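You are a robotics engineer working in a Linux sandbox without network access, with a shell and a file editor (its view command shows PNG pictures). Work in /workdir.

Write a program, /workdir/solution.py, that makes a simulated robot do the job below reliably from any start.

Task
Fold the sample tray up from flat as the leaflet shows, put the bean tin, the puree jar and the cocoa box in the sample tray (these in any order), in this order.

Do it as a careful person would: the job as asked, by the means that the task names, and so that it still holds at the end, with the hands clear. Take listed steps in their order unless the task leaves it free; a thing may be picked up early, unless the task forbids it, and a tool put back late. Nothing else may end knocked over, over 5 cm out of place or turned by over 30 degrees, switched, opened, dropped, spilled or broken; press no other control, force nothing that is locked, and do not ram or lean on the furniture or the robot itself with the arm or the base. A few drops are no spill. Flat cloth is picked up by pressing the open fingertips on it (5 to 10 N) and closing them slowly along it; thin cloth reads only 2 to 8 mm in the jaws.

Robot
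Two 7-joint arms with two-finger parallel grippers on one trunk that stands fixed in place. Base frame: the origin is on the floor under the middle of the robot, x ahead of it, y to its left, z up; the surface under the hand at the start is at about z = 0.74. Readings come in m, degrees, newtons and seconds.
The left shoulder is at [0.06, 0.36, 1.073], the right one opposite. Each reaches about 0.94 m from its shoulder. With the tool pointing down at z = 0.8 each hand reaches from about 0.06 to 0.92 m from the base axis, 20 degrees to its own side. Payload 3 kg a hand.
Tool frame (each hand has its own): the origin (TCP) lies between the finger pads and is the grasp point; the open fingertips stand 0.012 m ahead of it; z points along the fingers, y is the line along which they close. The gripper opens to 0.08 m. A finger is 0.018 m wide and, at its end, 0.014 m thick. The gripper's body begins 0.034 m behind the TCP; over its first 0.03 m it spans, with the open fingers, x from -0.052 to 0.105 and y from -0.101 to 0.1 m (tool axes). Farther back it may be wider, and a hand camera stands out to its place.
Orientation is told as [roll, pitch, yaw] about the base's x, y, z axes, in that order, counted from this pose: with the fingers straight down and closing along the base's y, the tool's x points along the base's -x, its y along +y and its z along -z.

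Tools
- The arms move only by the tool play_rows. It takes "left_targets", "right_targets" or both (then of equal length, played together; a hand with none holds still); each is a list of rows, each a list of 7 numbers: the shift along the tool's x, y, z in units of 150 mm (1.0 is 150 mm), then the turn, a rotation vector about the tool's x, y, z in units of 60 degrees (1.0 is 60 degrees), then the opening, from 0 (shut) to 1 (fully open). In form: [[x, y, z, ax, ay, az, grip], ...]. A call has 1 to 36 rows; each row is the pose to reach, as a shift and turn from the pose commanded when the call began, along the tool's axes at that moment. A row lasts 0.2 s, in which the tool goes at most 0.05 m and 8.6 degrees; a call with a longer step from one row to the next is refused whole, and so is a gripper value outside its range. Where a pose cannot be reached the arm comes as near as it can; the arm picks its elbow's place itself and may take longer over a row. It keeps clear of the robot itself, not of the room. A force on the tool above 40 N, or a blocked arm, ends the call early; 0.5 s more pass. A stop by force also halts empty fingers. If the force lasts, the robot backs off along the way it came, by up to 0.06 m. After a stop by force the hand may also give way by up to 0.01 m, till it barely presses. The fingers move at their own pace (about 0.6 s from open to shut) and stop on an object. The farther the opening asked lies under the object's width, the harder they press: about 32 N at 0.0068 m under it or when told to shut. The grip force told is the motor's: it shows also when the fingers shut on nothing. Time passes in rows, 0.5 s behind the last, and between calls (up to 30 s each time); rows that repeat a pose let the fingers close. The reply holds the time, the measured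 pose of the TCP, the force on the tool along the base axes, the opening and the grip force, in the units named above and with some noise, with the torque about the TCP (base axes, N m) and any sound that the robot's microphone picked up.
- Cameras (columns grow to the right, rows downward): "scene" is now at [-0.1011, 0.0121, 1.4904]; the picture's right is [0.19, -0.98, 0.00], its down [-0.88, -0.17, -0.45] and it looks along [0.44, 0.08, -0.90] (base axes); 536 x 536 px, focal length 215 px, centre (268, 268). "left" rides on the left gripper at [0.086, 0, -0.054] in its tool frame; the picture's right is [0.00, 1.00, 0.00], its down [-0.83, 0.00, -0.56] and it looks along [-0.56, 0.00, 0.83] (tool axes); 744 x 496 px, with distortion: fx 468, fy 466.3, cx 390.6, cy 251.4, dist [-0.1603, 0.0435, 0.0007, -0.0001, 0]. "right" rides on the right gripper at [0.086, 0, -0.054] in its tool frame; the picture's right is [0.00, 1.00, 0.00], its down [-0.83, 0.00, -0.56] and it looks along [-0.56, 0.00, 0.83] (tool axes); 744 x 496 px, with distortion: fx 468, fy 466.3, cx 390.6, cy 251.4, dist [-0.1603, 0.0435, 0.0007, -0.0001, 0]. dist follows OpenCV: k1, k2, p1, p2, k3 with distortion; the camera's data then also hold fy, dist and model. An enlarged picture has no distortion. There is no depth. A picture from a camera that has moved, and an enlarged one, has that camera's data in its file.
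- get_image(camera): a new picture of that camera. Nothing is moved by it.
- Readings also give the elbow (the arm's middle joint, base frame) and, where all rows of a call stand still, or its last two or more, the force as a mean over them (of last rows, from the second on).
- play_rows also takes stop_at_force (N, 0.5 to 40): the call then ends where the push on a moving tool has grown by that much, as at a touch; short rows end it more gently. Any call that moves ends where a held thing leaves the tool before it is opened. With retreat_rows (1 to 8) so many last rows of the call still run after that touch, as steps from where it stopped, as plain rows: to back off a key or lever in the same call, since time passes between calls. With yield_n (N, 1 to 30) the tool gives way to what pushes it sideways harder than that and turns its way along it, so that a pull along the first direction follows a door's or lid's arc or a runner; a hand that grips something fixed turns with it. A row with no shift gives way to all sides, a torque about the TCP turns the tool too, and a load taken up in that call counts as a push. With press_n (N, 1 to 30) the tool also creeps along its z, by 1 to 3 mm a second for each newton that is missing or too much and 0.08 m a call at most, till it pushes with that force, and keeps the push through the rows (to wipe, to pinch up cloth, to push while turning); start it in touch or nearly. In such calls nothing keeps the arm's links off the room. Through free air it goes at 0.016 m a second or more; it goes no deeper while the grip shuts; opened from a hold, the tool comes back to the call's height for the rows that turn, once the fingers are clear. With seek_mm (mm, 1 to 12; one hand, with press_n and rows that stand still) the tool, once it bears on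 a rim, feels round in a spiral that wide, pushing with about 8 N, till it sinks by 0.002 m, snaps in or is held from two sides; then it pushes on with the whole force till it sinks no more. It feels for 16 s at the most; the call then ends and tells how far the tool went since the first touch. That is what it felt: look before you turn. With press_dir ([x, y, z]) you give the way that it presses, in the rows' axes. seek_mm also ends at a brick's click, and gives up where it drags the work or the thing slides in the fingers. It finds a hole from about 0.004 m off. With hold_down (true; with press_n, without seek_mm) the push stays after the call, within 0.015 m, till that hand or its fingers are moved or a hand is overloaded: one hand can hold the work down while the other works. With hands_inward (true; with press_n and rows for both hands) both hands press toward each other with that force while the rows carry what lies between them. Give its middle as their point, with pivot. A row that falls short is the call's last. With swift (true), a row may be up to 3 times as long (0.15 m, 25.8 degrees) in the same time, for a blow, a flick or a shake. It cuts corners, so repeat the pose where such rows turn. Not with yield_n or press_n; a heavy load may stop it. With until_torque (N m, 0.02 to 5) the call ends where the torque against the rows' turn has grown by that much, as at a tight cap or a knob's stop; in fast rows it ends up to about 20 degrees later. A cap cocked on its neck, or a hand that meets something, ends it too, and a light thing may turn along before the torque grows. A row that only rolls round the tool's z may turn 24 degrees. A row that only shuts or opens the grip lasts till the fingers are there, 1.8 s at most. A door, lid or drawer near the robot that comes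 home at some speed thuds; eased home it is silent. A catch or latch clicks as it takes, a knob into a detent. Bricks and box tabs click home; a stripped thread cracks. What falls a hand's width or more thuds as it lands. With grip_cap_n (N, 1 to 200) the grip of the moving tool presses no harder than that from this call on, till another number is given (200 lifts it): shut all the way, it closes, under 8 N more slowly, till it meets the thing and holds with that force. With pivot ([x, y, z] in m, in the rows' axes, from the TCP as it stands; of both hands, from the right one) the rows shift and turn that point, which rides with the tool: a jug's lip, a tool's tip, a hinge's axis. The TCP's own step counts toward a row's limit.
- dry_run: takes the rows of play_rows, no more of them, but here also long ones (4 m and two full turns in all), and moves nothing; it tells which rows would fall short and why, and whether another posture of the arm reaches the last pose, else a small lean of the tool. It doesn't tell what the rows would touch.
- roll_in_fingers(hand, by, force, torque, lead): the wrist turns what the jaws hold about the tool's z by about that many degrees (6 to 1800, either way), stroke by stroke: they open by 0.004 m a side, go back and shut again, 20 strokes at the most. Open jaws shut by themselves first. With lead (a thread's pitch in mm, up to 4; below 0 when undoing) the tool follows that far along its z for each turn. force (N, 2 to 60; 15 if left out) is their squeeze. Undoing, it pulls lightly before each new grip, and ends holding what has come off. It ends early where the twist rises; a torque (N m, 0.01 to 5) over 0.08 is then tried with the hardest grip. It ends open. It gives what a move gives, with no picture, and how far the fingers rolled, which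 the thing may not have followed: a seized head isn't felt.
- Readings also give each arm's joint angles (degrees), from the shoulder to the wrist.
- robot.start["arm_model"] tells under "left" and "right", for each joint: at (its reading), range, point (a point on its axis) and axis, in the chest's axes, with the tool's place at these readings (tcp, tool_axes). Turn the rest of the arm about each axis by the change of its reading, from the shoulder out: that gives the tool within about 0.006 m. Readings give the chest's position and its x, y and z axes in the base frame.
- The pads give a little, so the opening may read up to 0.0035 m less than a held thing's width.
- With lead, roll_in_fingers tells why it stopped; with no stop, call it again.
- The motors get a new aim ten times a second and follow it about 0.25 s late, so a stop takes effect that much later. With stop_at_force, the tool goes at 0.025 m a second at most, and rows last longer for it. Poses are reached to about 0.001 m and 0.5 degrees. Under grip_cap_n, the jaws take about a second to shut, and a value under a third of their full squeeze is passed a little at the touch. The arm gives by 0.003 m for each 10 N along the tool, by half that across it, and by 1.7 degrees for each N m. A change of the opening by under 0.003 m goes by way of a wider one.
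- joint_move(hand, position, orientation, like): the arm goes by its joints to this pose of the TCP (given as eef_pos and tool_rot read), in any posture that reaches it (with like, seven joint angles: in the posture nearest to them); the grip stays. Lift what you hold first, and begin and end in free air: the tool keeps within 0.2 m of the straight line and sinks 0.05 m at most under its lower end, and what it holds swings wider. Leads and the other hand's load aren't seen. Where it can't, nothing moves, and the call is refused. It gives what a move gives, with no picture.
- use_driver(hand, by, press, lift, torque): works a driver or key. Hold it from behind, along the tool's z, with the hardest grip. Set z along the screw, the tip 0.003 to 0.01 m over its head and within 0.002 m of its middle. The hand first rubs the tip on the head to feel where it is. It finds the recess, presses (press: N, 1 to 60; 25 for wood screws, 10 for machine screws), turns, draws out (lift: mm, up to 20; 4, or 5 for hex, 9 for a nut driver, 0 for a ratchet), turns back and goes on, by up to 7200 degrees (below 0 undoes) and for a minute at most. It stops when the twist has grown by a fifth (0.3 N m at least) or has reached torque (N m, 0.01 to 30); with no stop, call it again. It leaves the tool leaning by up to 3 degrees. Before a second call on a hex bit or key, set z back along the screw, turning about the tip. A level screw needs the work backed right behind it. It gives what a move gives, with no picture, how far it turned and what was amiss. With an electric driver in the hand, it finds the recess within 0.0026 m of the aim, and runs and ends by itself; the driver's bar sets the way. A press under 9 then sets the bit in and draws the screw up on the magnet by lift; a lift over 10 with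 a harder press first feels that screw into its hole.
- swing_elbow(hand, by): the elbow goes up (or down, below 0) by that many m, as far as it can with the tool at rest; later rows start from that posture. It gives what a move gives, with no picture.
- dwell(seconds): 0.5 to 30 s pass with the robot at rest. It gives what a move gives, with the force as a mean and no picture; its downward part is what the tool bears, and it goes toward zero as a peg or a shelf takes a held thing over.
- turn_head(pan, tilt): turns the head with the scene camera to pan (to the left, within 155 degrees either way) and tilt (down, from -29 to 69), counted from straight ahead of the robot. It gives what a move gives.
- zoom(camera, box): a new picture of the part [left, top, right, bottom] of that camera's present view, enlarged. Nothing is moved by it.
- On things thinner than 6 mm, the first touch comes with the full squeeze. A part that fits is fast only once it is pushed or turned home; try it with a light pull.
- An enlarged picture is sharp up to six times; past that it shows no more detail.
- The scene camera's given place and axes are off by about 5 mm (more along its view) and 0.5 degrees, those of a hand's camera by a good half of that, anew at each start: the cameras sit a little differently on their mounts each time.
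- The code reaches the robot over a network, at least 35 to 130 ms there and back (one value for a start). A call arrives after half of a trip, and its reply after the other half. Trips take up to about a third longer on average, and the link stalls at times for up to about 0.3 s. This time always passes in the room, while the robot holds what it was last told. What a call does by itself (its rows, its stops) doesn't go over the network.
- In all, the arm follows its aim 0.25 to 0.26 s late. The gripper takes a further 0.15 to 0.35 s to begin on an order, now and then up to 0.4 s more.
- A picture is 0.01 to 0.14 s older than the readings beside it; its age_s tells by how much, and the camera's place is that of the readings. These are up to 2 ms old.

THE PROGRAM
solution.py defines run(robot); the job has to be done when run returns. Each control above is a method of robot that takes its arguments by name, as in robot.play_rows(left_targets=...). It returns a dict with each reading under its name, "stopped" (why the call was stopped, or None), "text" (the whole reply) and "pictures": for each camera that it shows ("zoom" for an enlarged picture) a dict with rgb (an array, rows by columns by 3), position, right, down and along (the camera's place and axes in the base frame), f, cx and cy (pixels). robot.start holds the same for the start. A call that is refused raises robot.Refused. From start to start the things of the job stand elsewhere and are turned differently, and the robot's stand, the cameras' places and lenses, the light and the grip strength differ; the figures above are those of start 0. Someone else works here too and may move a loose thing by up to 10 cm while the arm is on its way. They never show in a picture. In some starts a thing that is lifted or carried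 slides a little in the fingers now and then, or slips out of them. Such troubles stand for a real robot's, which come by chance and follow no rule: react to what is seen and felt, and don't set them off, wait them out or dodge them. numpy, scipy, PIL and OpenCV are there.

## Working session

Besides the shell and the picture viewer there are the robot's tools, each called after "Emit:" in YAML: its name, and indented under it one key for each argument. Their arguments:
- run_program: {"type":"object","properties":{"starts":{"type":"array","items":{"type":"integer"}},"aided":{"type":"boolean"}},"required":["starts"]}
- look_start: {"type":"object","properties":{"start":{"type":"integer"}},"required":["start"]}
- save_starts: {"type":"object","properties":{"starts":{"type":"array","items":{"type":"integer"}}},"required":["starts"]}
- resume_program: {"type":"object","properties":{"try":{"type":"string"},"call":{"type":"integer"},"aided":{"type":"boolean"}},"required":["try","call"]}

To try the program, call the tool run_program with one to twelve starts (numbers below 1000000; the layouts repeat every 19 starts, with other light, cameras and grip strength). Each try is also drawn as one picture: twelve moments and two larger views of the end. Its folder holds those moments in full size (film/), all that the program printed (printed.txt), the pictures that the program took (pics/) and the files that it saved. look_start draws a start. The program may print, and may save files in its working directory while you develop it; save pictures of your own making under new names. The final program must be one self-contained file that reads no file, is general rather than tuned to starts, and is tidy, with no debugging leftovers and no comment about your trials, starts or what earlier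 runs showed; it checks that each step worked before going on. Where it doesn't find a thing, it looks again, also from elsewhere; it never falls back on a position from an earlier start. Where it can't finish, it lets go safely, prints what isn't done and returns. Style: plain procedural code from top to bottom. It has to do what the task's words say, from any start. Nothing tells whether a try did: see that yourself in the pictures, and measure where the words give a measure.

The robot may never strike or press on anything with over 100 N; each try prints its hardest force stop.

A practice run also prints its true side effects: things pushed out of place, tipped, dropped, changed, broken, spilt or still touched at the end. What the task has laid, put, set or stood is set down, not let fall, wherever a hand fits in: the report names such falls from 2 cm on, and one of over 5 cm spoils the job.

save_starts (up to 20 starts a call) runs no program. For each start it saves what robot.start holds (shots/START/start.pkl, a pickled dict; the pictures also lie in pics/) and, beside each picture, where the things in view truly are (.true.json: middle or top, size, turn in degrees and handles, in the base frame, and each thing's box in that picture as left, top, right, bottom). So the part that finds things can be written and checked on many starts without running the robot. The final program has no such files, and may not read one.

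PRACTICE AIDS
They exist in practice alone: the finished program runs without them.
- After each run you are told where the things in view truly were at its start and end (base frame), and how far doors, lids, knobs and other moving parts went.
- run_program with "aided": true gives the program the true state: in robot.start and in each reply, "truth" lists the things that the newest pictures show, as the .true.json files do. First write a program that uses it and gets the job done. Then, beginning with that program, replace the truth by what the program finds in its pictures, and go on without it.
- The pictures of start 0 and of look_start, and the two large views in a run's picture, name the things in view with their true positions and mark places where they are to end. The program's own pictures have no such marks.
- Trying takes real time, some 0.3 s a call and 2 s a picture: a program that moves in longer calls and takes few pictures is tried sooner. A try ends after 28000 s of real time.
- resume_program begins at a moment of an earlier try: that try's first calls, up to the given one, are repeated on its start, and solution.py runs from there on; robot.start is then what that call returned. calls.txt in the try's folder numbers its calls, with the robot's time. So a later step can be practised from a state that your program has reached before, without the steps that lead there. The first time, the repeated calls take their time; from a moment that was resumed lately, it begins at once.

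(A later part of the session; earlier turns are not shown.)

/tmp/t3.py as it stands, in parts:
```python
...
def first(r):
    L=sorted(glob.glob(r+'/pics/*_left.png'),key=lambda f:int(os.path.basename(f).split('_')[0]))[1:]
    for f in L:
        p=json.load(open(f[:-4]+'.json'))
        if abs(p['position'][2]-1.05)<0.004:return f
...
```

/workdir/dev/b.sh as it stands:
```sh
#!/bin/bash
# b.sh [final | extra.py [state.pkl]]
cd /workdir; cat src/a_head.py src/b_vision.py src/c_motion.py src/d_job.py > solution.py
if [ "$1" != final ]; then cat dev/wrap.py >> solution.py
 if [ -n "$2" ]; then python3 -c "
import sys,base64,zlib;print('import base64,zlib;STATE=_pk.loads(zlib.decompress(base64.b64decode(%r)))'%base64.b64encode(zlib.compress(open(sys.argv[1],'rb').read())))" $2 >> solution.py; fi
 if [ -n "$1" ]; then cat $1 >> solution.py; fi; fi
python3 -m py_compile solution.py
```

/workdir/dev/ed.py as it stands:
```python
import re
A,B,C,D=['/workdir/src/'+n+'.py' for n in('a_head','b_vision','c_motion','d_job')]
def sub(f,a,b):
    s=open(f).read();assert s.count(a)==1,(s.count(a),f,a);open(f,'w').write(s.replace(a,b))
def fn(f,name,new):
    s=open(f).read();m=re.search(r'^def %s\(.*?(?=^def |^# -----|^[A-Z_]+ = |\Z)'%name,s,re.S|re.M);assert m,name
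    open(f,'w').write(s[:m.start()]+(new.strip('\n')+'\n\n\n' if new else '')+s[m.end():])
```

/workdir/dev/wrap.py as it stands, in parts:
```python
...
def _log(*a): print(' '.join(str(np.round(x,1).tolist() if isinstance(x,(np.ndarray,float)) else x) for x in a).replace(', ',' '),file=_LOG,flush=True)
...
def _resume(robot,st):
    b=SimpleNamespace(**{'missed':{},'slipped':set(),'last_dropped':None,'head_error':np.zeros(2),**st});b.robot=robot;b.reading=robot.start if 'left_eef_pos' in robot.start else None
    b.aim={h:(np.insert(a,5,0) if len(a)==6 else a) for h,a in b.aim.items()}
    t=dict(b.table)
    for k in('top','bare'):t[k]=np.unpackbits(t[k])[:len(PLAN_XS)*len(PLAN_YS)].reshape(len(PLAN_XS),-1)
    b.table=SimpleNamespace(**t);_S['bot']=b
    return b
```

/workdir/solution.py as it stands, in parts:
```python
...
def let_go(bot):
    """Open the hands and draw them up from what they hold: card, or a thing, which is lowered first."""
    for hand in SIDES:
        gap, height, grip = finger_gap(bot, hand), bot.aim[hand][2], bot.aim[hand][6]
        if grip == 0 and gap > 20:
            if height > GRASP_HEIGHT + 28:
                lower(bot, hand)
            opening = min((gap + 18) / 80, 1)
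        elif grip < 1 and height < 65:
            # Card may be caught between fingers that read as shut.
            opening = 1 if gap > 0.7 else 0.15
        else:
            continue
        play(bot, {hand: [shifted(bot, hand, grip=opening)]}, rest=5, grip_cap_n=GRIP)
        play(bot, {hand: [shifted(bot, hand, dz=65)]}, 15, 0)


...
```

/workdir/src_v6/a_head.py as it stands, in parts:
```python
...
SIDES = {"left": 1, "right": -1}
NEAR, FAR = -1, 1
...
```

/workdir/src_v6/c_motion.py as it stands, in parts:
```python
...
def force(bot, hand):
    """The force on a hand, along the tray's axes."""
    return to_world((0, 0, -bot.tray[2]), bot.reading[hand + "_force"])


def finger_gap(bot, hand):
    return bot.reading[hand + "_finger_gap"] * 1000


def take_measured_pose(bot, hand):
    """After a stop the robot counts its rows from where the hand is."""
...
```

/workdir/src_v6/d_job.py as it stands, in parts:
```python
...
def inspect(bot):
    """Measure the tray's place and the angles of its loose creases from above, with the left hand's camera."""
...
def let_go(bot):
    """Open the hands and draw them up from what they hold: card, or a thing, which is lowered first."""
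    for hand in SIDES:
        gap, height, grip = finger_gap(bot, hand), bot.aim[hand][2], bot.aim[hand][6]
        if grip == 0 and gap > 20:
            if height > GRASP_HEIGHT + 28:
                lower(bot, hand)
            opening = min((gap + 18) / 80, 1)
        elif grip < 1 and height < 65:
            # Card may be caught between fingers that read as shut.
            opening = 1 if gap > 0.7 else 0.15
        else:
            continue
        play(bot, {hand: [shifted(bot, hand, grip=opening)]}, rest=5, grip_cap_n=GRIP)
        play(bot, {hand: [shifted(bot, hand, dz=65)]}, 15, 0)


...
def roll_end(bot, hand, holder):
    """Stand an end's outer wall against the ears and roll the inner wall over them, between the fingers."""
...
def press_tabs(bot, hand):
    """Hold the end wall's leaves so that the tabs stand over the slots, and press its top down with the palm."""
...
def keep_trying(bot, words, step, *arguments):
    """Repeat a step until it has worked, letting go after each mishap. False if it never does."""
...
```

```bash
cd /workdir; L=runs/067_start1008/log.txt; awk '/^#/{k=substr($1,2)+0} k>=343&&k<=449' $L | grep "^#" | awk '{printf "%s %s %s %s %s %s %s %s %s %s\n",$1,substr($2,8,5),$4,$5,$6,$8,$9,$10,$11,($12=="heard:"?"CLICK":"")}' | awk 'NR<12 || NR%4==0 || /CLICK/'; for r in runs/067* runs/062*; do echo -n "$(grep -E 'press_tabs.*heard' $r/log.txt | sed -E 's/.* [lr] \[(\S+) (\S+) (\S+)\] F \[(\S+) (\S+) (\S+)\] g(\S+) heard: (click( click)?).*/y\2 z\3 F\5,\6 g\7 \8/; s/click/c/g' | tr '\n' ';') "; echo; done
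```

```text
#343 ent_e [-1.1 -219.9 49.6] [-0.1 -0.1 0.6] g40.3 
#344 ent_e [-0.9 -113.6 52.0] [0.1 0.3 0.1] g40.3 
#345 ent_e [-1.2 -105.1 51.8] [-0.0 -0.3 -0.4] g40.6 
#346 d<clo [-1.2 -89.4 29.8] [0.6 0.3 1.4] g40.6 
#347 d<clo [-0.8 -102.2 23.3] [-1.5 4.6 0.5] g17.8 
#348 pinch [-0.9 -104.0 23.0] [1.2 2.9 0.0] g16.6 
#349 pinch [-1.1 -104.5 22.8] [0.7 0.0 0.6] g5.9 
#350 press [-0.8 -102.5 16.9] [-0.7 1.0 -0.1] g10.4 
#351 press [-0.6 -104.3 16.9] [0.3 -3.4 0.7] g6.1 
#352 press [-0.6 -104.3 16.8] [-1.0 -1.4 5.5] g6.1 
#353 press [-0.6 -104.2 16.8] [-2.5 -2.1 10.8] g6.1 
#354 press [-0.5 -104.4 16.2] [-2.0 -5.0 12.3] g6.2 
#358 press [0.5 -104.1 14.8] [-5.1 -3.2 26.1] g6.2 
#362 press [1.0 -104.0 14.6] [-5.9 -2.4 31.5] g6.4 
#366 pinch [-0.6 -104.2 22.3] [0.4 0.2 1.0] g6.0 
#370 press [-0.4 -104.4 15.7] [-0.3 -2.3 9.3] g6.3 
#374 press [0.1 -104.2 14.8] [-2.1 -4.3 24.4] g6.2 
#378 press [0.5 -104.1 14.4] [-4.6 -3.1 29.0] g6.3 
#382 pinch [-0.5 -103.9 23.0] [0.6 0.3 -0.3] g16.5 
#386 press [-0.5 -104.3 17.1] [-0.7 -3.8 6.2] g5.9 
#390 press [0.1 -104.3 15.0] [-0.9 -1.8 17.2] g5.9 
#394 press [0.5 -104.0 14.5] [-5.0 -2.6 27.5] g6.2 
#398 press [-0.5 -104.9 14.5] [1.9 3.2 0.0] g6.2 
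#402 press [-0.6 -102.9 17.1] [-0.7 -0.0 0.5] g10.1 
#406 press [0.2 -104.6 15.0] [0.3 -4.7 9.9] g6.0 
#410 press [0.8 -105.0 14.2] [-5.3 -4.6 25.5] g6.1 
#414 press [1.1 -104.5 13.9] [-3.2 -2.9 29.2] g6.5 
#418 pinch [-0.8 -104.5 22.8] [0.2 -2.9 0.0] g6.2 
#422 press [-0.9 -103.9 17.2] [0.1 -0.0 6.2] g6.0 
#426 press [0.1 -103.7 14.9] [-4.1 -3.8 17.6] g6.1 
#430 press [0.8 -103.6 13.9] [-5.4 -6.1 28.4] g6.2 
#434 press [0.2 -104.0 13.7] [3.0 2.7 0.7] g6.2 
#438 press [-0.9 -104.0 17.0] [0.3 0.5 -0.6] g7.6 
#442 press [-0.5 -104.1 15.1] [-1.6 -2.6 4.8] g6.2 
#446 press [0.7 -103.8 13.1] [-6.4 -4.2 23.8] g6.8 
#448 press [0.9 -103.7 12.8] [-7.3 -2.7 29.9] g6.8 CLICK
y-105.0 z12.9 F-4.1,18.5 g6.5 c c;y104.0 z12.9 F5.7,22.2 g6.5 c c; 
y-104.5 z12.9 F-1.3,26.1 g6.3 c c;y103.9 z12.8 F2.6,26.6 g6.3 c c; 
y-103.6 z12.6 F-0.9,27.5 g6.8 c c;y104.7 z12.7 F3.1,26.8 g6.4 c c; 
y-104.7 z12.8 F-2.3,26.9 g6.4 c c;y102.7 z12.7 F4.1,29.3 g6.4 c c; 
y-103.7 z12.8 F-2.7,29.9 g6.8 c c;y104.0 z12.8 F2.9,24.8 g6.5 c c; 
y-104.4 z12.6 F-4.0,21.0 g6.7 c c;y104.0 z12.7 F1.1,26.4 g6.4 c c; 
y-104.6 z12.8 F-4.0,23.5 g6.3 c c;y103.3 z12.6 F5.2,24.8 g6.0 c c; 
y-103.4 z12.8 F-1.2,20.5 g6.5 c c;y104.5 z12.7 F3.5,21.8 g6.7 c c; 
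y-104.8 z13.0 F-2.8,22.5 g6.4 c c;y104.9 z12.9 F2.1,20.0 g6.5 c c; 
y-101.5 z12.8 F-5.7,29.9 g6.4 c c;y103.2 z12.6 F5.5,24.6 g6.2 c c; 
y-105.0 z12.7 F-4.0,24.8 g6.6 c c;y106.3 z12.7 F3.4,19.9 g6.3 c c; 
y-105.3 z12.7 F-2.0,25.0 g6.4 c c;y104.4 z12.5 F2.6,24.3 g6.3 c c; 
 
y-104.6 z12.5 F-4.3,27.2 g6.3 c c;y103.6 z12.6 F1.8,24.3 g6.4 c c; 
y-106.0 z12.7 F-4.7,20.4 g6.5 c c;y105.4 z12.8 F2.7,25.7 g6.4 c c; 
y-107.4 z12.8 F-2.7,23.4 g6.4 c c;y103.5 z12.8 F3.5,24.0 g6.3 c c; 
y-104.4 z12.8 F-5.6,20.0 g6.5 c c;y103.4 z12.7 F4.2,22.4 g6.2 c c; 
y-104.6 z12.5 F-4.2,29.2 g6.4 c c;y103.7 z12.9 F4.9,22.9 g6.4 c c; 
y-104.5 z12.8 F-1.4,27.6 g6.3 c c;y102.5 z12.7 F5.8,20.1 g6.8 c c; 
y-104.1 z12.7 F-3.4,17.4 g6.5 c c;y104.0 z12.8 F3.9,24.1 g6.6 c c; 
y-104.8 z12.7 F-3.9,23.8 g6.1 c c;y102.5 z12.8 F3.8,27.3 g6.6 c c; 
y-104.4 z12.9 F4.7,-0.7 g6.7 c c;y106.5 z12.6 F2.4,23.3 g6.7 c c; 
y-105.0 z12.8 F-3.8,24.6 g6.5 c c;y103.7 z12.9 F2.6,24.7 g6.3 c c; 
y-102.9 z12.6 F-3.5,25.4 g6.2 c c;y102.6 z12.8 F4.4,24.5 g6.5 c c; 
```

```bash
cd /workdir; python3 - <<'E'
exec(open('/workdir/dev/ed.py').read())
sub(D,'''    """Open the hands and draw them up from what they hold: card, or a thing, which is lowered first."""
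    for hand in SIDES:
''','''    """Open the hands and draw them up from what they hold: card, or a thing, which is lowered first."""
    # The hand that holds the tray down is the last to leave it.
    for hand in sorted(SIDES, key=lambda hand: force(bot, hand)[2]):
''')
E
cat dev/r6.py; cat > dev/t_let.py <<'E'
def main(robot):
    bot=_resume(robot,STATE)
    inspect(bot)
    roll_end(bot,"right","left")
    _log('GAP',finger_gap(bot,"right"))
    try: press_tabs(bot,"right")
    except Trouble as t:_log('SAY',t)
    let_go(bot)
    inspect(bot)
E
cat > dev/t_let.py <<'E'
def main(robot):
    bot=_resume(robot,STATE)
    for h in SIDES:
        bot.aim[h][6]=0;take_measured_pose(bot,h)
    bot.loose=[c for c in bot.loose if c not in((NEAR,-1),(FAR,-1))]+[("outer",-1),("inner",-1)]
    keep_trying(bot, "lock the right end wall", close_end, "right", "left") and keep_trying(bot, "lock the left end wall", close_end, "left", "right")
E
dev/b.sh dev/t_let.py runs/067_start1008/state270.pkl; sed -n 299,303p runs/067_start1008/calls.txt
```

```text
def pick(robot):
    r=robot.get_image(camera='scene');t=_S['T']['sample tray']['centre']
    st=min(STATES,key=lambda s:np.hypot(s['tray'][0]-t[0]*1e3,s['tray'][1]-t[1]*1e3))
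    bot=_resume(robot,st);bot.reading=robot.dwell(seconds=0.5)
    for h in SIDES:take_measured_pose(bot,h)
    return bot
def ang(bot,tag=''):
    for n in list(_S['T']):
        if n.endswith((' outer wall',' wall top',' inner wall')):_S['T'].pop(n)
    bot.robot.get_image(camera='scene');bot.robot.get_image(camera='right')
    T=_S['T'];g=lambda h:[round(T.get(f'sample tray {h} {n}',{}).get('now',-99)) for n in('outer wall','wall top','inner wall')]
    _log('ANG',tag,g('right'),g('left'),np.round(to_frame(bot.tray,measured(bot,'right')[0]),0),force(bot,'right'))
299 618.4 s play_rows
300 620.8 s play_rows
301 623.2 s play_rows
302 625.4 s play_rows
303 627.5 s play_rows
```

Emit:
resume_program:
  try: "067_start1008"
  call: 301
  aided: true

```text
start 1008: the program ran to its end; ended at 974 s after 186 calls; force stops 2, the hardest at 40 N; side effects: none; picture: runs/068_start1008/film.png
truly, at the start (base frame, m): sample tray middle [0.519, 0.003, 0.741], turned -58.0 degrees; bean tin middle [0.496, 0.425, 0.765], turned 161.0 degrees; sample tray inside top [0.522, 0.005, 0.742], turned -58.0 degrees; puree jar middle [0.513, -0.305, 0.764], turned 155.0 degrees; cocoa box middle [0.407, -0.384, 0.763], turned -166.0 degrees; sample tray right inner wall middle [0.623, -0.163, 0.741], turned to 0.0 degrees (shut 90.0, open 0.0); sample tray right front ear middle [0.511, -0.159, 0.741], turned to 0.0 degrees (shut 90.0, open 0.0); sample tray right wall top middle [0.607, -0.137, 0.741], turned to 0.0 degrees (shut 90.0, open 0.0); sample tray right outer wall middle [0.59, -0.111, 0.741], turned to 0.0 degrees (shut 90.0, open 0.0); sample tray right back ear middle [0.668, -0.061, 0.741], turned to 0.0 degrees (shut 90.0, open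 0.0); sample tray left back ear middle [0.527, 0.165, 0.741], turned to 0.0 degrees (shut 90.0, open 0.0); leaflet middle [0.795, -0.048, 0.873], turned -95.0 degrees; sample tray back wall middle [0.599, 0.053, 0.741], turned to 0.0 degrees (shut 90.0, open 0.0); sample tray front wall middle [0.439, -0.048, 0.741], turned to 0.0 degrees (shut 90.0, open 0.0); sample tray left outer wall middle [0.448, 0.117, 0.741], turned to 0.0 degrees (shut 90.0, open 0.0); sample tray left wall top middle [0.431, 0.143, 0.741], turned to 0.0 degrees (shut 90.0, open 0.0)
truly, at the end (base frame, m): sample tray middle [0.434, -0.049, 0.741], turned -91.0 degrees; bean tin middle [0.496, 0.425, 0.765], turned 161.0 degrees; sample tray inside top [0.438, -0.049, 0.742], turned -91.0 degrees; puree jar middle [0.529, -0.389, 0.764], turned 155.0 degrees; cocoa box middle [0.359, -0.45, 0.763], turned -165.0 degrees; sample tray left wall top middle [0.436, 0.055, 0.798], turned to 87.3 degrees (shut 90.0, open 0.0); sample tray right wall top middle [0.433, -0.153, 0.798], turned to 87.6 degrees (shut 90.0, open 0.0); sample tray back wall middle [0.502, -0.05, 0.77], turned to 87.0 degrees (shut 90.0, open 0.0); sample tray front wall middle [0.367, -0.048, 0.77], turned to 87.5 degrees (shut 90.0, open 0.0); sample tray left inner wall middle [0.436, 0.052, 0.77], turned to 92.0 degrees (shut 90.0, open 0.0); sample tray left outer wall middle [0.436, 0.057, 0.77], turned to 89.5 degrees (shut 90.0, open 0.0); sample tray left back ear middle [0.474, 0.054, 0.77], turned to 89.6 degrees (shut 90.0, open 0.0); sample tray left front ear middle [0.398, 0.055, 0.769], turned to 89.6 degrees (shut 90.0, open 0.0); sample tray right inner wall middle [0.433, -0.15, 0.77], turned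 to 91.7 degrees (shut 90.0, open 0.0); sample tray right outer wall middle [0.433, -0.155, 0.77], turned to 89.5 degrees (shut 90.0, open 0.0); sample tray right back ear middle [0.471, -0.153, 0.77], turned to 89.6 degrees (shut 90.0, open 0.0)
truly, parts that move: sample tray right inner wall turns from 90 (shut) to 0 (open) degrees: 0 at the start, 0 to 141.7 on the way, 91.7 at the end; sample tray right front ear turns from 90 (shut) to 0 (open) degrees: 0 at the start, -21.5 to 153.6 on the way, 89.6 at the end; sample tray right wall top turns from 90 (shut) to 0 (open) degrees: 0 at the start, -2.6 to 89.2 on the way, 87.6 at the end; sample tray right outer wall turns from 90 (shut) to 0 (open) degrees: 0 at the start, 0 to 90.6 on the way, 89.5 at the end; sample tray right back ear turns from 90 (shut) to 0 (open) degrees: 0 at the start, -27.7 to 146.5 on the way, 89.6 at the end; sample tray left back ear turns from 90 (shut) to 0 (open) degrees: 0 at the start, -27.7 to 146.6 on the way, 89.6 at the end; sample tray back wall turns from 90 (shut) to 0 (open) degrees: 0 at the start, 0 to 149.4 on the way, 87 at the end; sample tray front wall turns from 90 (shut) to 0 (open) degrees: 0 at the start, 0 to 146.8 on the way, 87.5 at the end
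```

```bash
cd /workdir; L=runs/068_start1008/log.txt; head -5 $L | cut -c1-150; grep -E "^(INSPECT|DONE|SAY|RAISE|CRASH)|its limit|click" $L | cut -c1-180
```

```text
#1 let_go<keep_trying r [-2.7 -99.8 16.4] F [0.8 -0.3 0.3] g55.4 right hand out of reach approached as far as the arm can: row 1 (row 1: the arm can't
SAY 1 Trying to lock the right end wall: a pose is out of reach.
#2 let_go<keep_trying r [-3.0 -100.0 16.6] F [-0.1 -0.1 -0.4] g80.0 t628 j14,-4
#3 let_go<keep_trying r [0.2 -104.8 87.8] F [0.4 -1.1 -0.6] g80.0 t629 j14,-5
#4 let_go<keep_trying l [1.5 64.7 11.5] F [-0.9 -6.7 22.4] g11.9 t632 j14,-5
SAY 1 Trying to lock the right end wall: a pose is out of reach.
INSPECT 17 [436.5 -5.8 -0.2] [86 88 86 87 30 105] TRUE [437 -6 0.0] bw=88 fw=87 lbe=87 lfe=88 rbe=87 rfe=89 riw=84 row=50
DONE roll_end 31 None
#50 insist<pinch_end r [1.3 -103.4 17.0] F [0.2 -0.3 -0.3] g16.5 stopped in row 3 (left hand): F passed its limit at 40 N  t729 j26,-25
#60 insist<press_tabs r [1.1 -103.2 12.7] F [-1.5 -2.7 20.5] g6.5 heard: click click t750 j26,-24
DONE press_tabs 61 None
INSPECT 70 [435.0 -6.7 -0.5] [88 87 86 88 90 70] TRUE [435 -7 0.0] bw=87 fw=88 lbe=86 lfe=87 rbe=90 rfe=90 riw=91 row=90 rwt=88
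INSPECT 80 [435.5 -6.7 -0.5] [88 88 86 88] TRUE [435 -7 0.0] bw=87 fw=88 lbe=86 lfe=87 rbe=90 rfe=90 riw=91 row=90 rwt=88
#102 meet_edge<lift_panel l [-0.1 236.0 0.6] F [-0.4 1.0 -0.7] g1.1 stopped in row 2 (left hand): F passed its limit at 40 N  t818 j9,4
RAISE roll_end stopped in row 2 (left hand): the force on the tool passed its limit at 40 N (the readings are from after the stop); the commanded pose is now the measured one
SAY 102 Trying to lock the left end wall: stopped in row 2 (left hand): the force on the tool passed its limit at 40 N (the readings are from after the stop); the commanded pose is
DONE move_thing 122 None
INSPECT 132 [436.0 -48.4 -0.7] [88 88 0 0] TRUE [436 -49 -1.0] bw=87 fw=88 lbe=86 lfe=87 rbe=90 rfe=90 riw=91 row=90 rwt=88
DONE roll_end 159 None
#177 insist<press_tabs l [1.2 104.7 12.7] F [-4.2 2.2 25.7] g6.6 heard: click click t957 j-0,6
DONE press_tabs 178 None
INSPECT 186 [434.5 -48.3 -0.7] [87 88 90 73] TRUE [434 -49 -1.0] bw=87 fw=88 lbe=90 lfe=90 liw=92 low=90 lwt=87 rbe=90 rfe=90 riw=92 row=90 rwt=88
```

```bash
cd /workdir; L=runs/068_start1008/log.txt; head -1 $L | cut -c60-400; grep -E "^#(10[1-7]|4[7-9]|5[0-1]) " $L | cut -c1-130
```

```text
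g55.4 right hand out of reach approached as far as the arm can: row 1 (row 1: the arm can't take that pose from this posture; short by 0.0 m and 3.0 degrees) t626 j14,-4
#47 insist<press_tabs r [2.3 -102.9 14.1] F [-2.9 -1.8 28.2] g6.2 t725 j26,-25
#48 insist<press_tabs r [2.6 -103.0 13.2] F [-3.1 -0.3 27.9] g6.5 t726 j26,-24
#49 insist<press_tabs r [1.0 -103.5 14.2] F [-1.2 2.2 -0.3] g6.5 t728 j26,-24
#50 insist<pinch_end r [1.3 -103.4 17.0] F [0.2 -0.3 -0.3] g16.5 stopped in row 3 (left hand): F passed its limit at 40 N  t729 j2
#51 insist<pinch_end r [0.2 -103.3 22.5] F [-0.1 -0.0 0.3] g16.0 t731 j26,-26
#101 meet_edge<lift_panel l [-0.3 236.8 0.4] F [1.3 1.2 1.4] g0.1 t816 j9,4
#102 meet_edge<lift_panel l [-0.1 236.0 0.6] F [-0.4 1.0 -0.7] g1.1 stopped in row 2 (left hand): F passed its limit at 40 N  t818
#103 let_go<keep_trying l [0.1 236.0 0.6] F [-0.5 -0.6 0.9] g79.9 t820 j9,4
#104 let_go<keep_trying l [-0.0 236.7 64.9] F [0.1 0.2 -0.2] g79.9 t822 j25,4
#105 let_go<keep_trying r [-0.7 -67.6 11.6] F [-0.9 0.5 0.3] g79.8 t824 j25,4
#106 let_go<keep_trying r [-0.3 -67.0 76.0] F [-0.2 -0.1 -0.2] g79.8 t826 j25,8
#107 travel<park l [-38.8 527.2 320.4] F [0.2 0.5 0.1] g79.9 r [-32.3 -514.6 319.1] F [0.5 0.7 0.4] g79.8 t830 j2,-12
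```

```bash
cd /workdir; python3 - <<'E'
exec(open('/workdir/dev/ed.py').read())
sub(D,'''        elif grip < 1 and height < 65:
            # Card may be caught between fingers that read as shut.
''','''        elif grip < 1 and 8 < height < 65:
            # Off the table, card may be caught between fingers that read as shut.
''')
E
dev/b.sh final; awk 'length>120{print FNR": "length}' solution.py; grep -c "dev wrapper\|truth\|pickle" solution.py; md5sum solution.py; cp solution.py dev/final_v2.py; rm -rf src_v6; cp -r src src_v6
```

```text
0
31cb001fe5abc9a915c1695f17ca8708  solution.py
```

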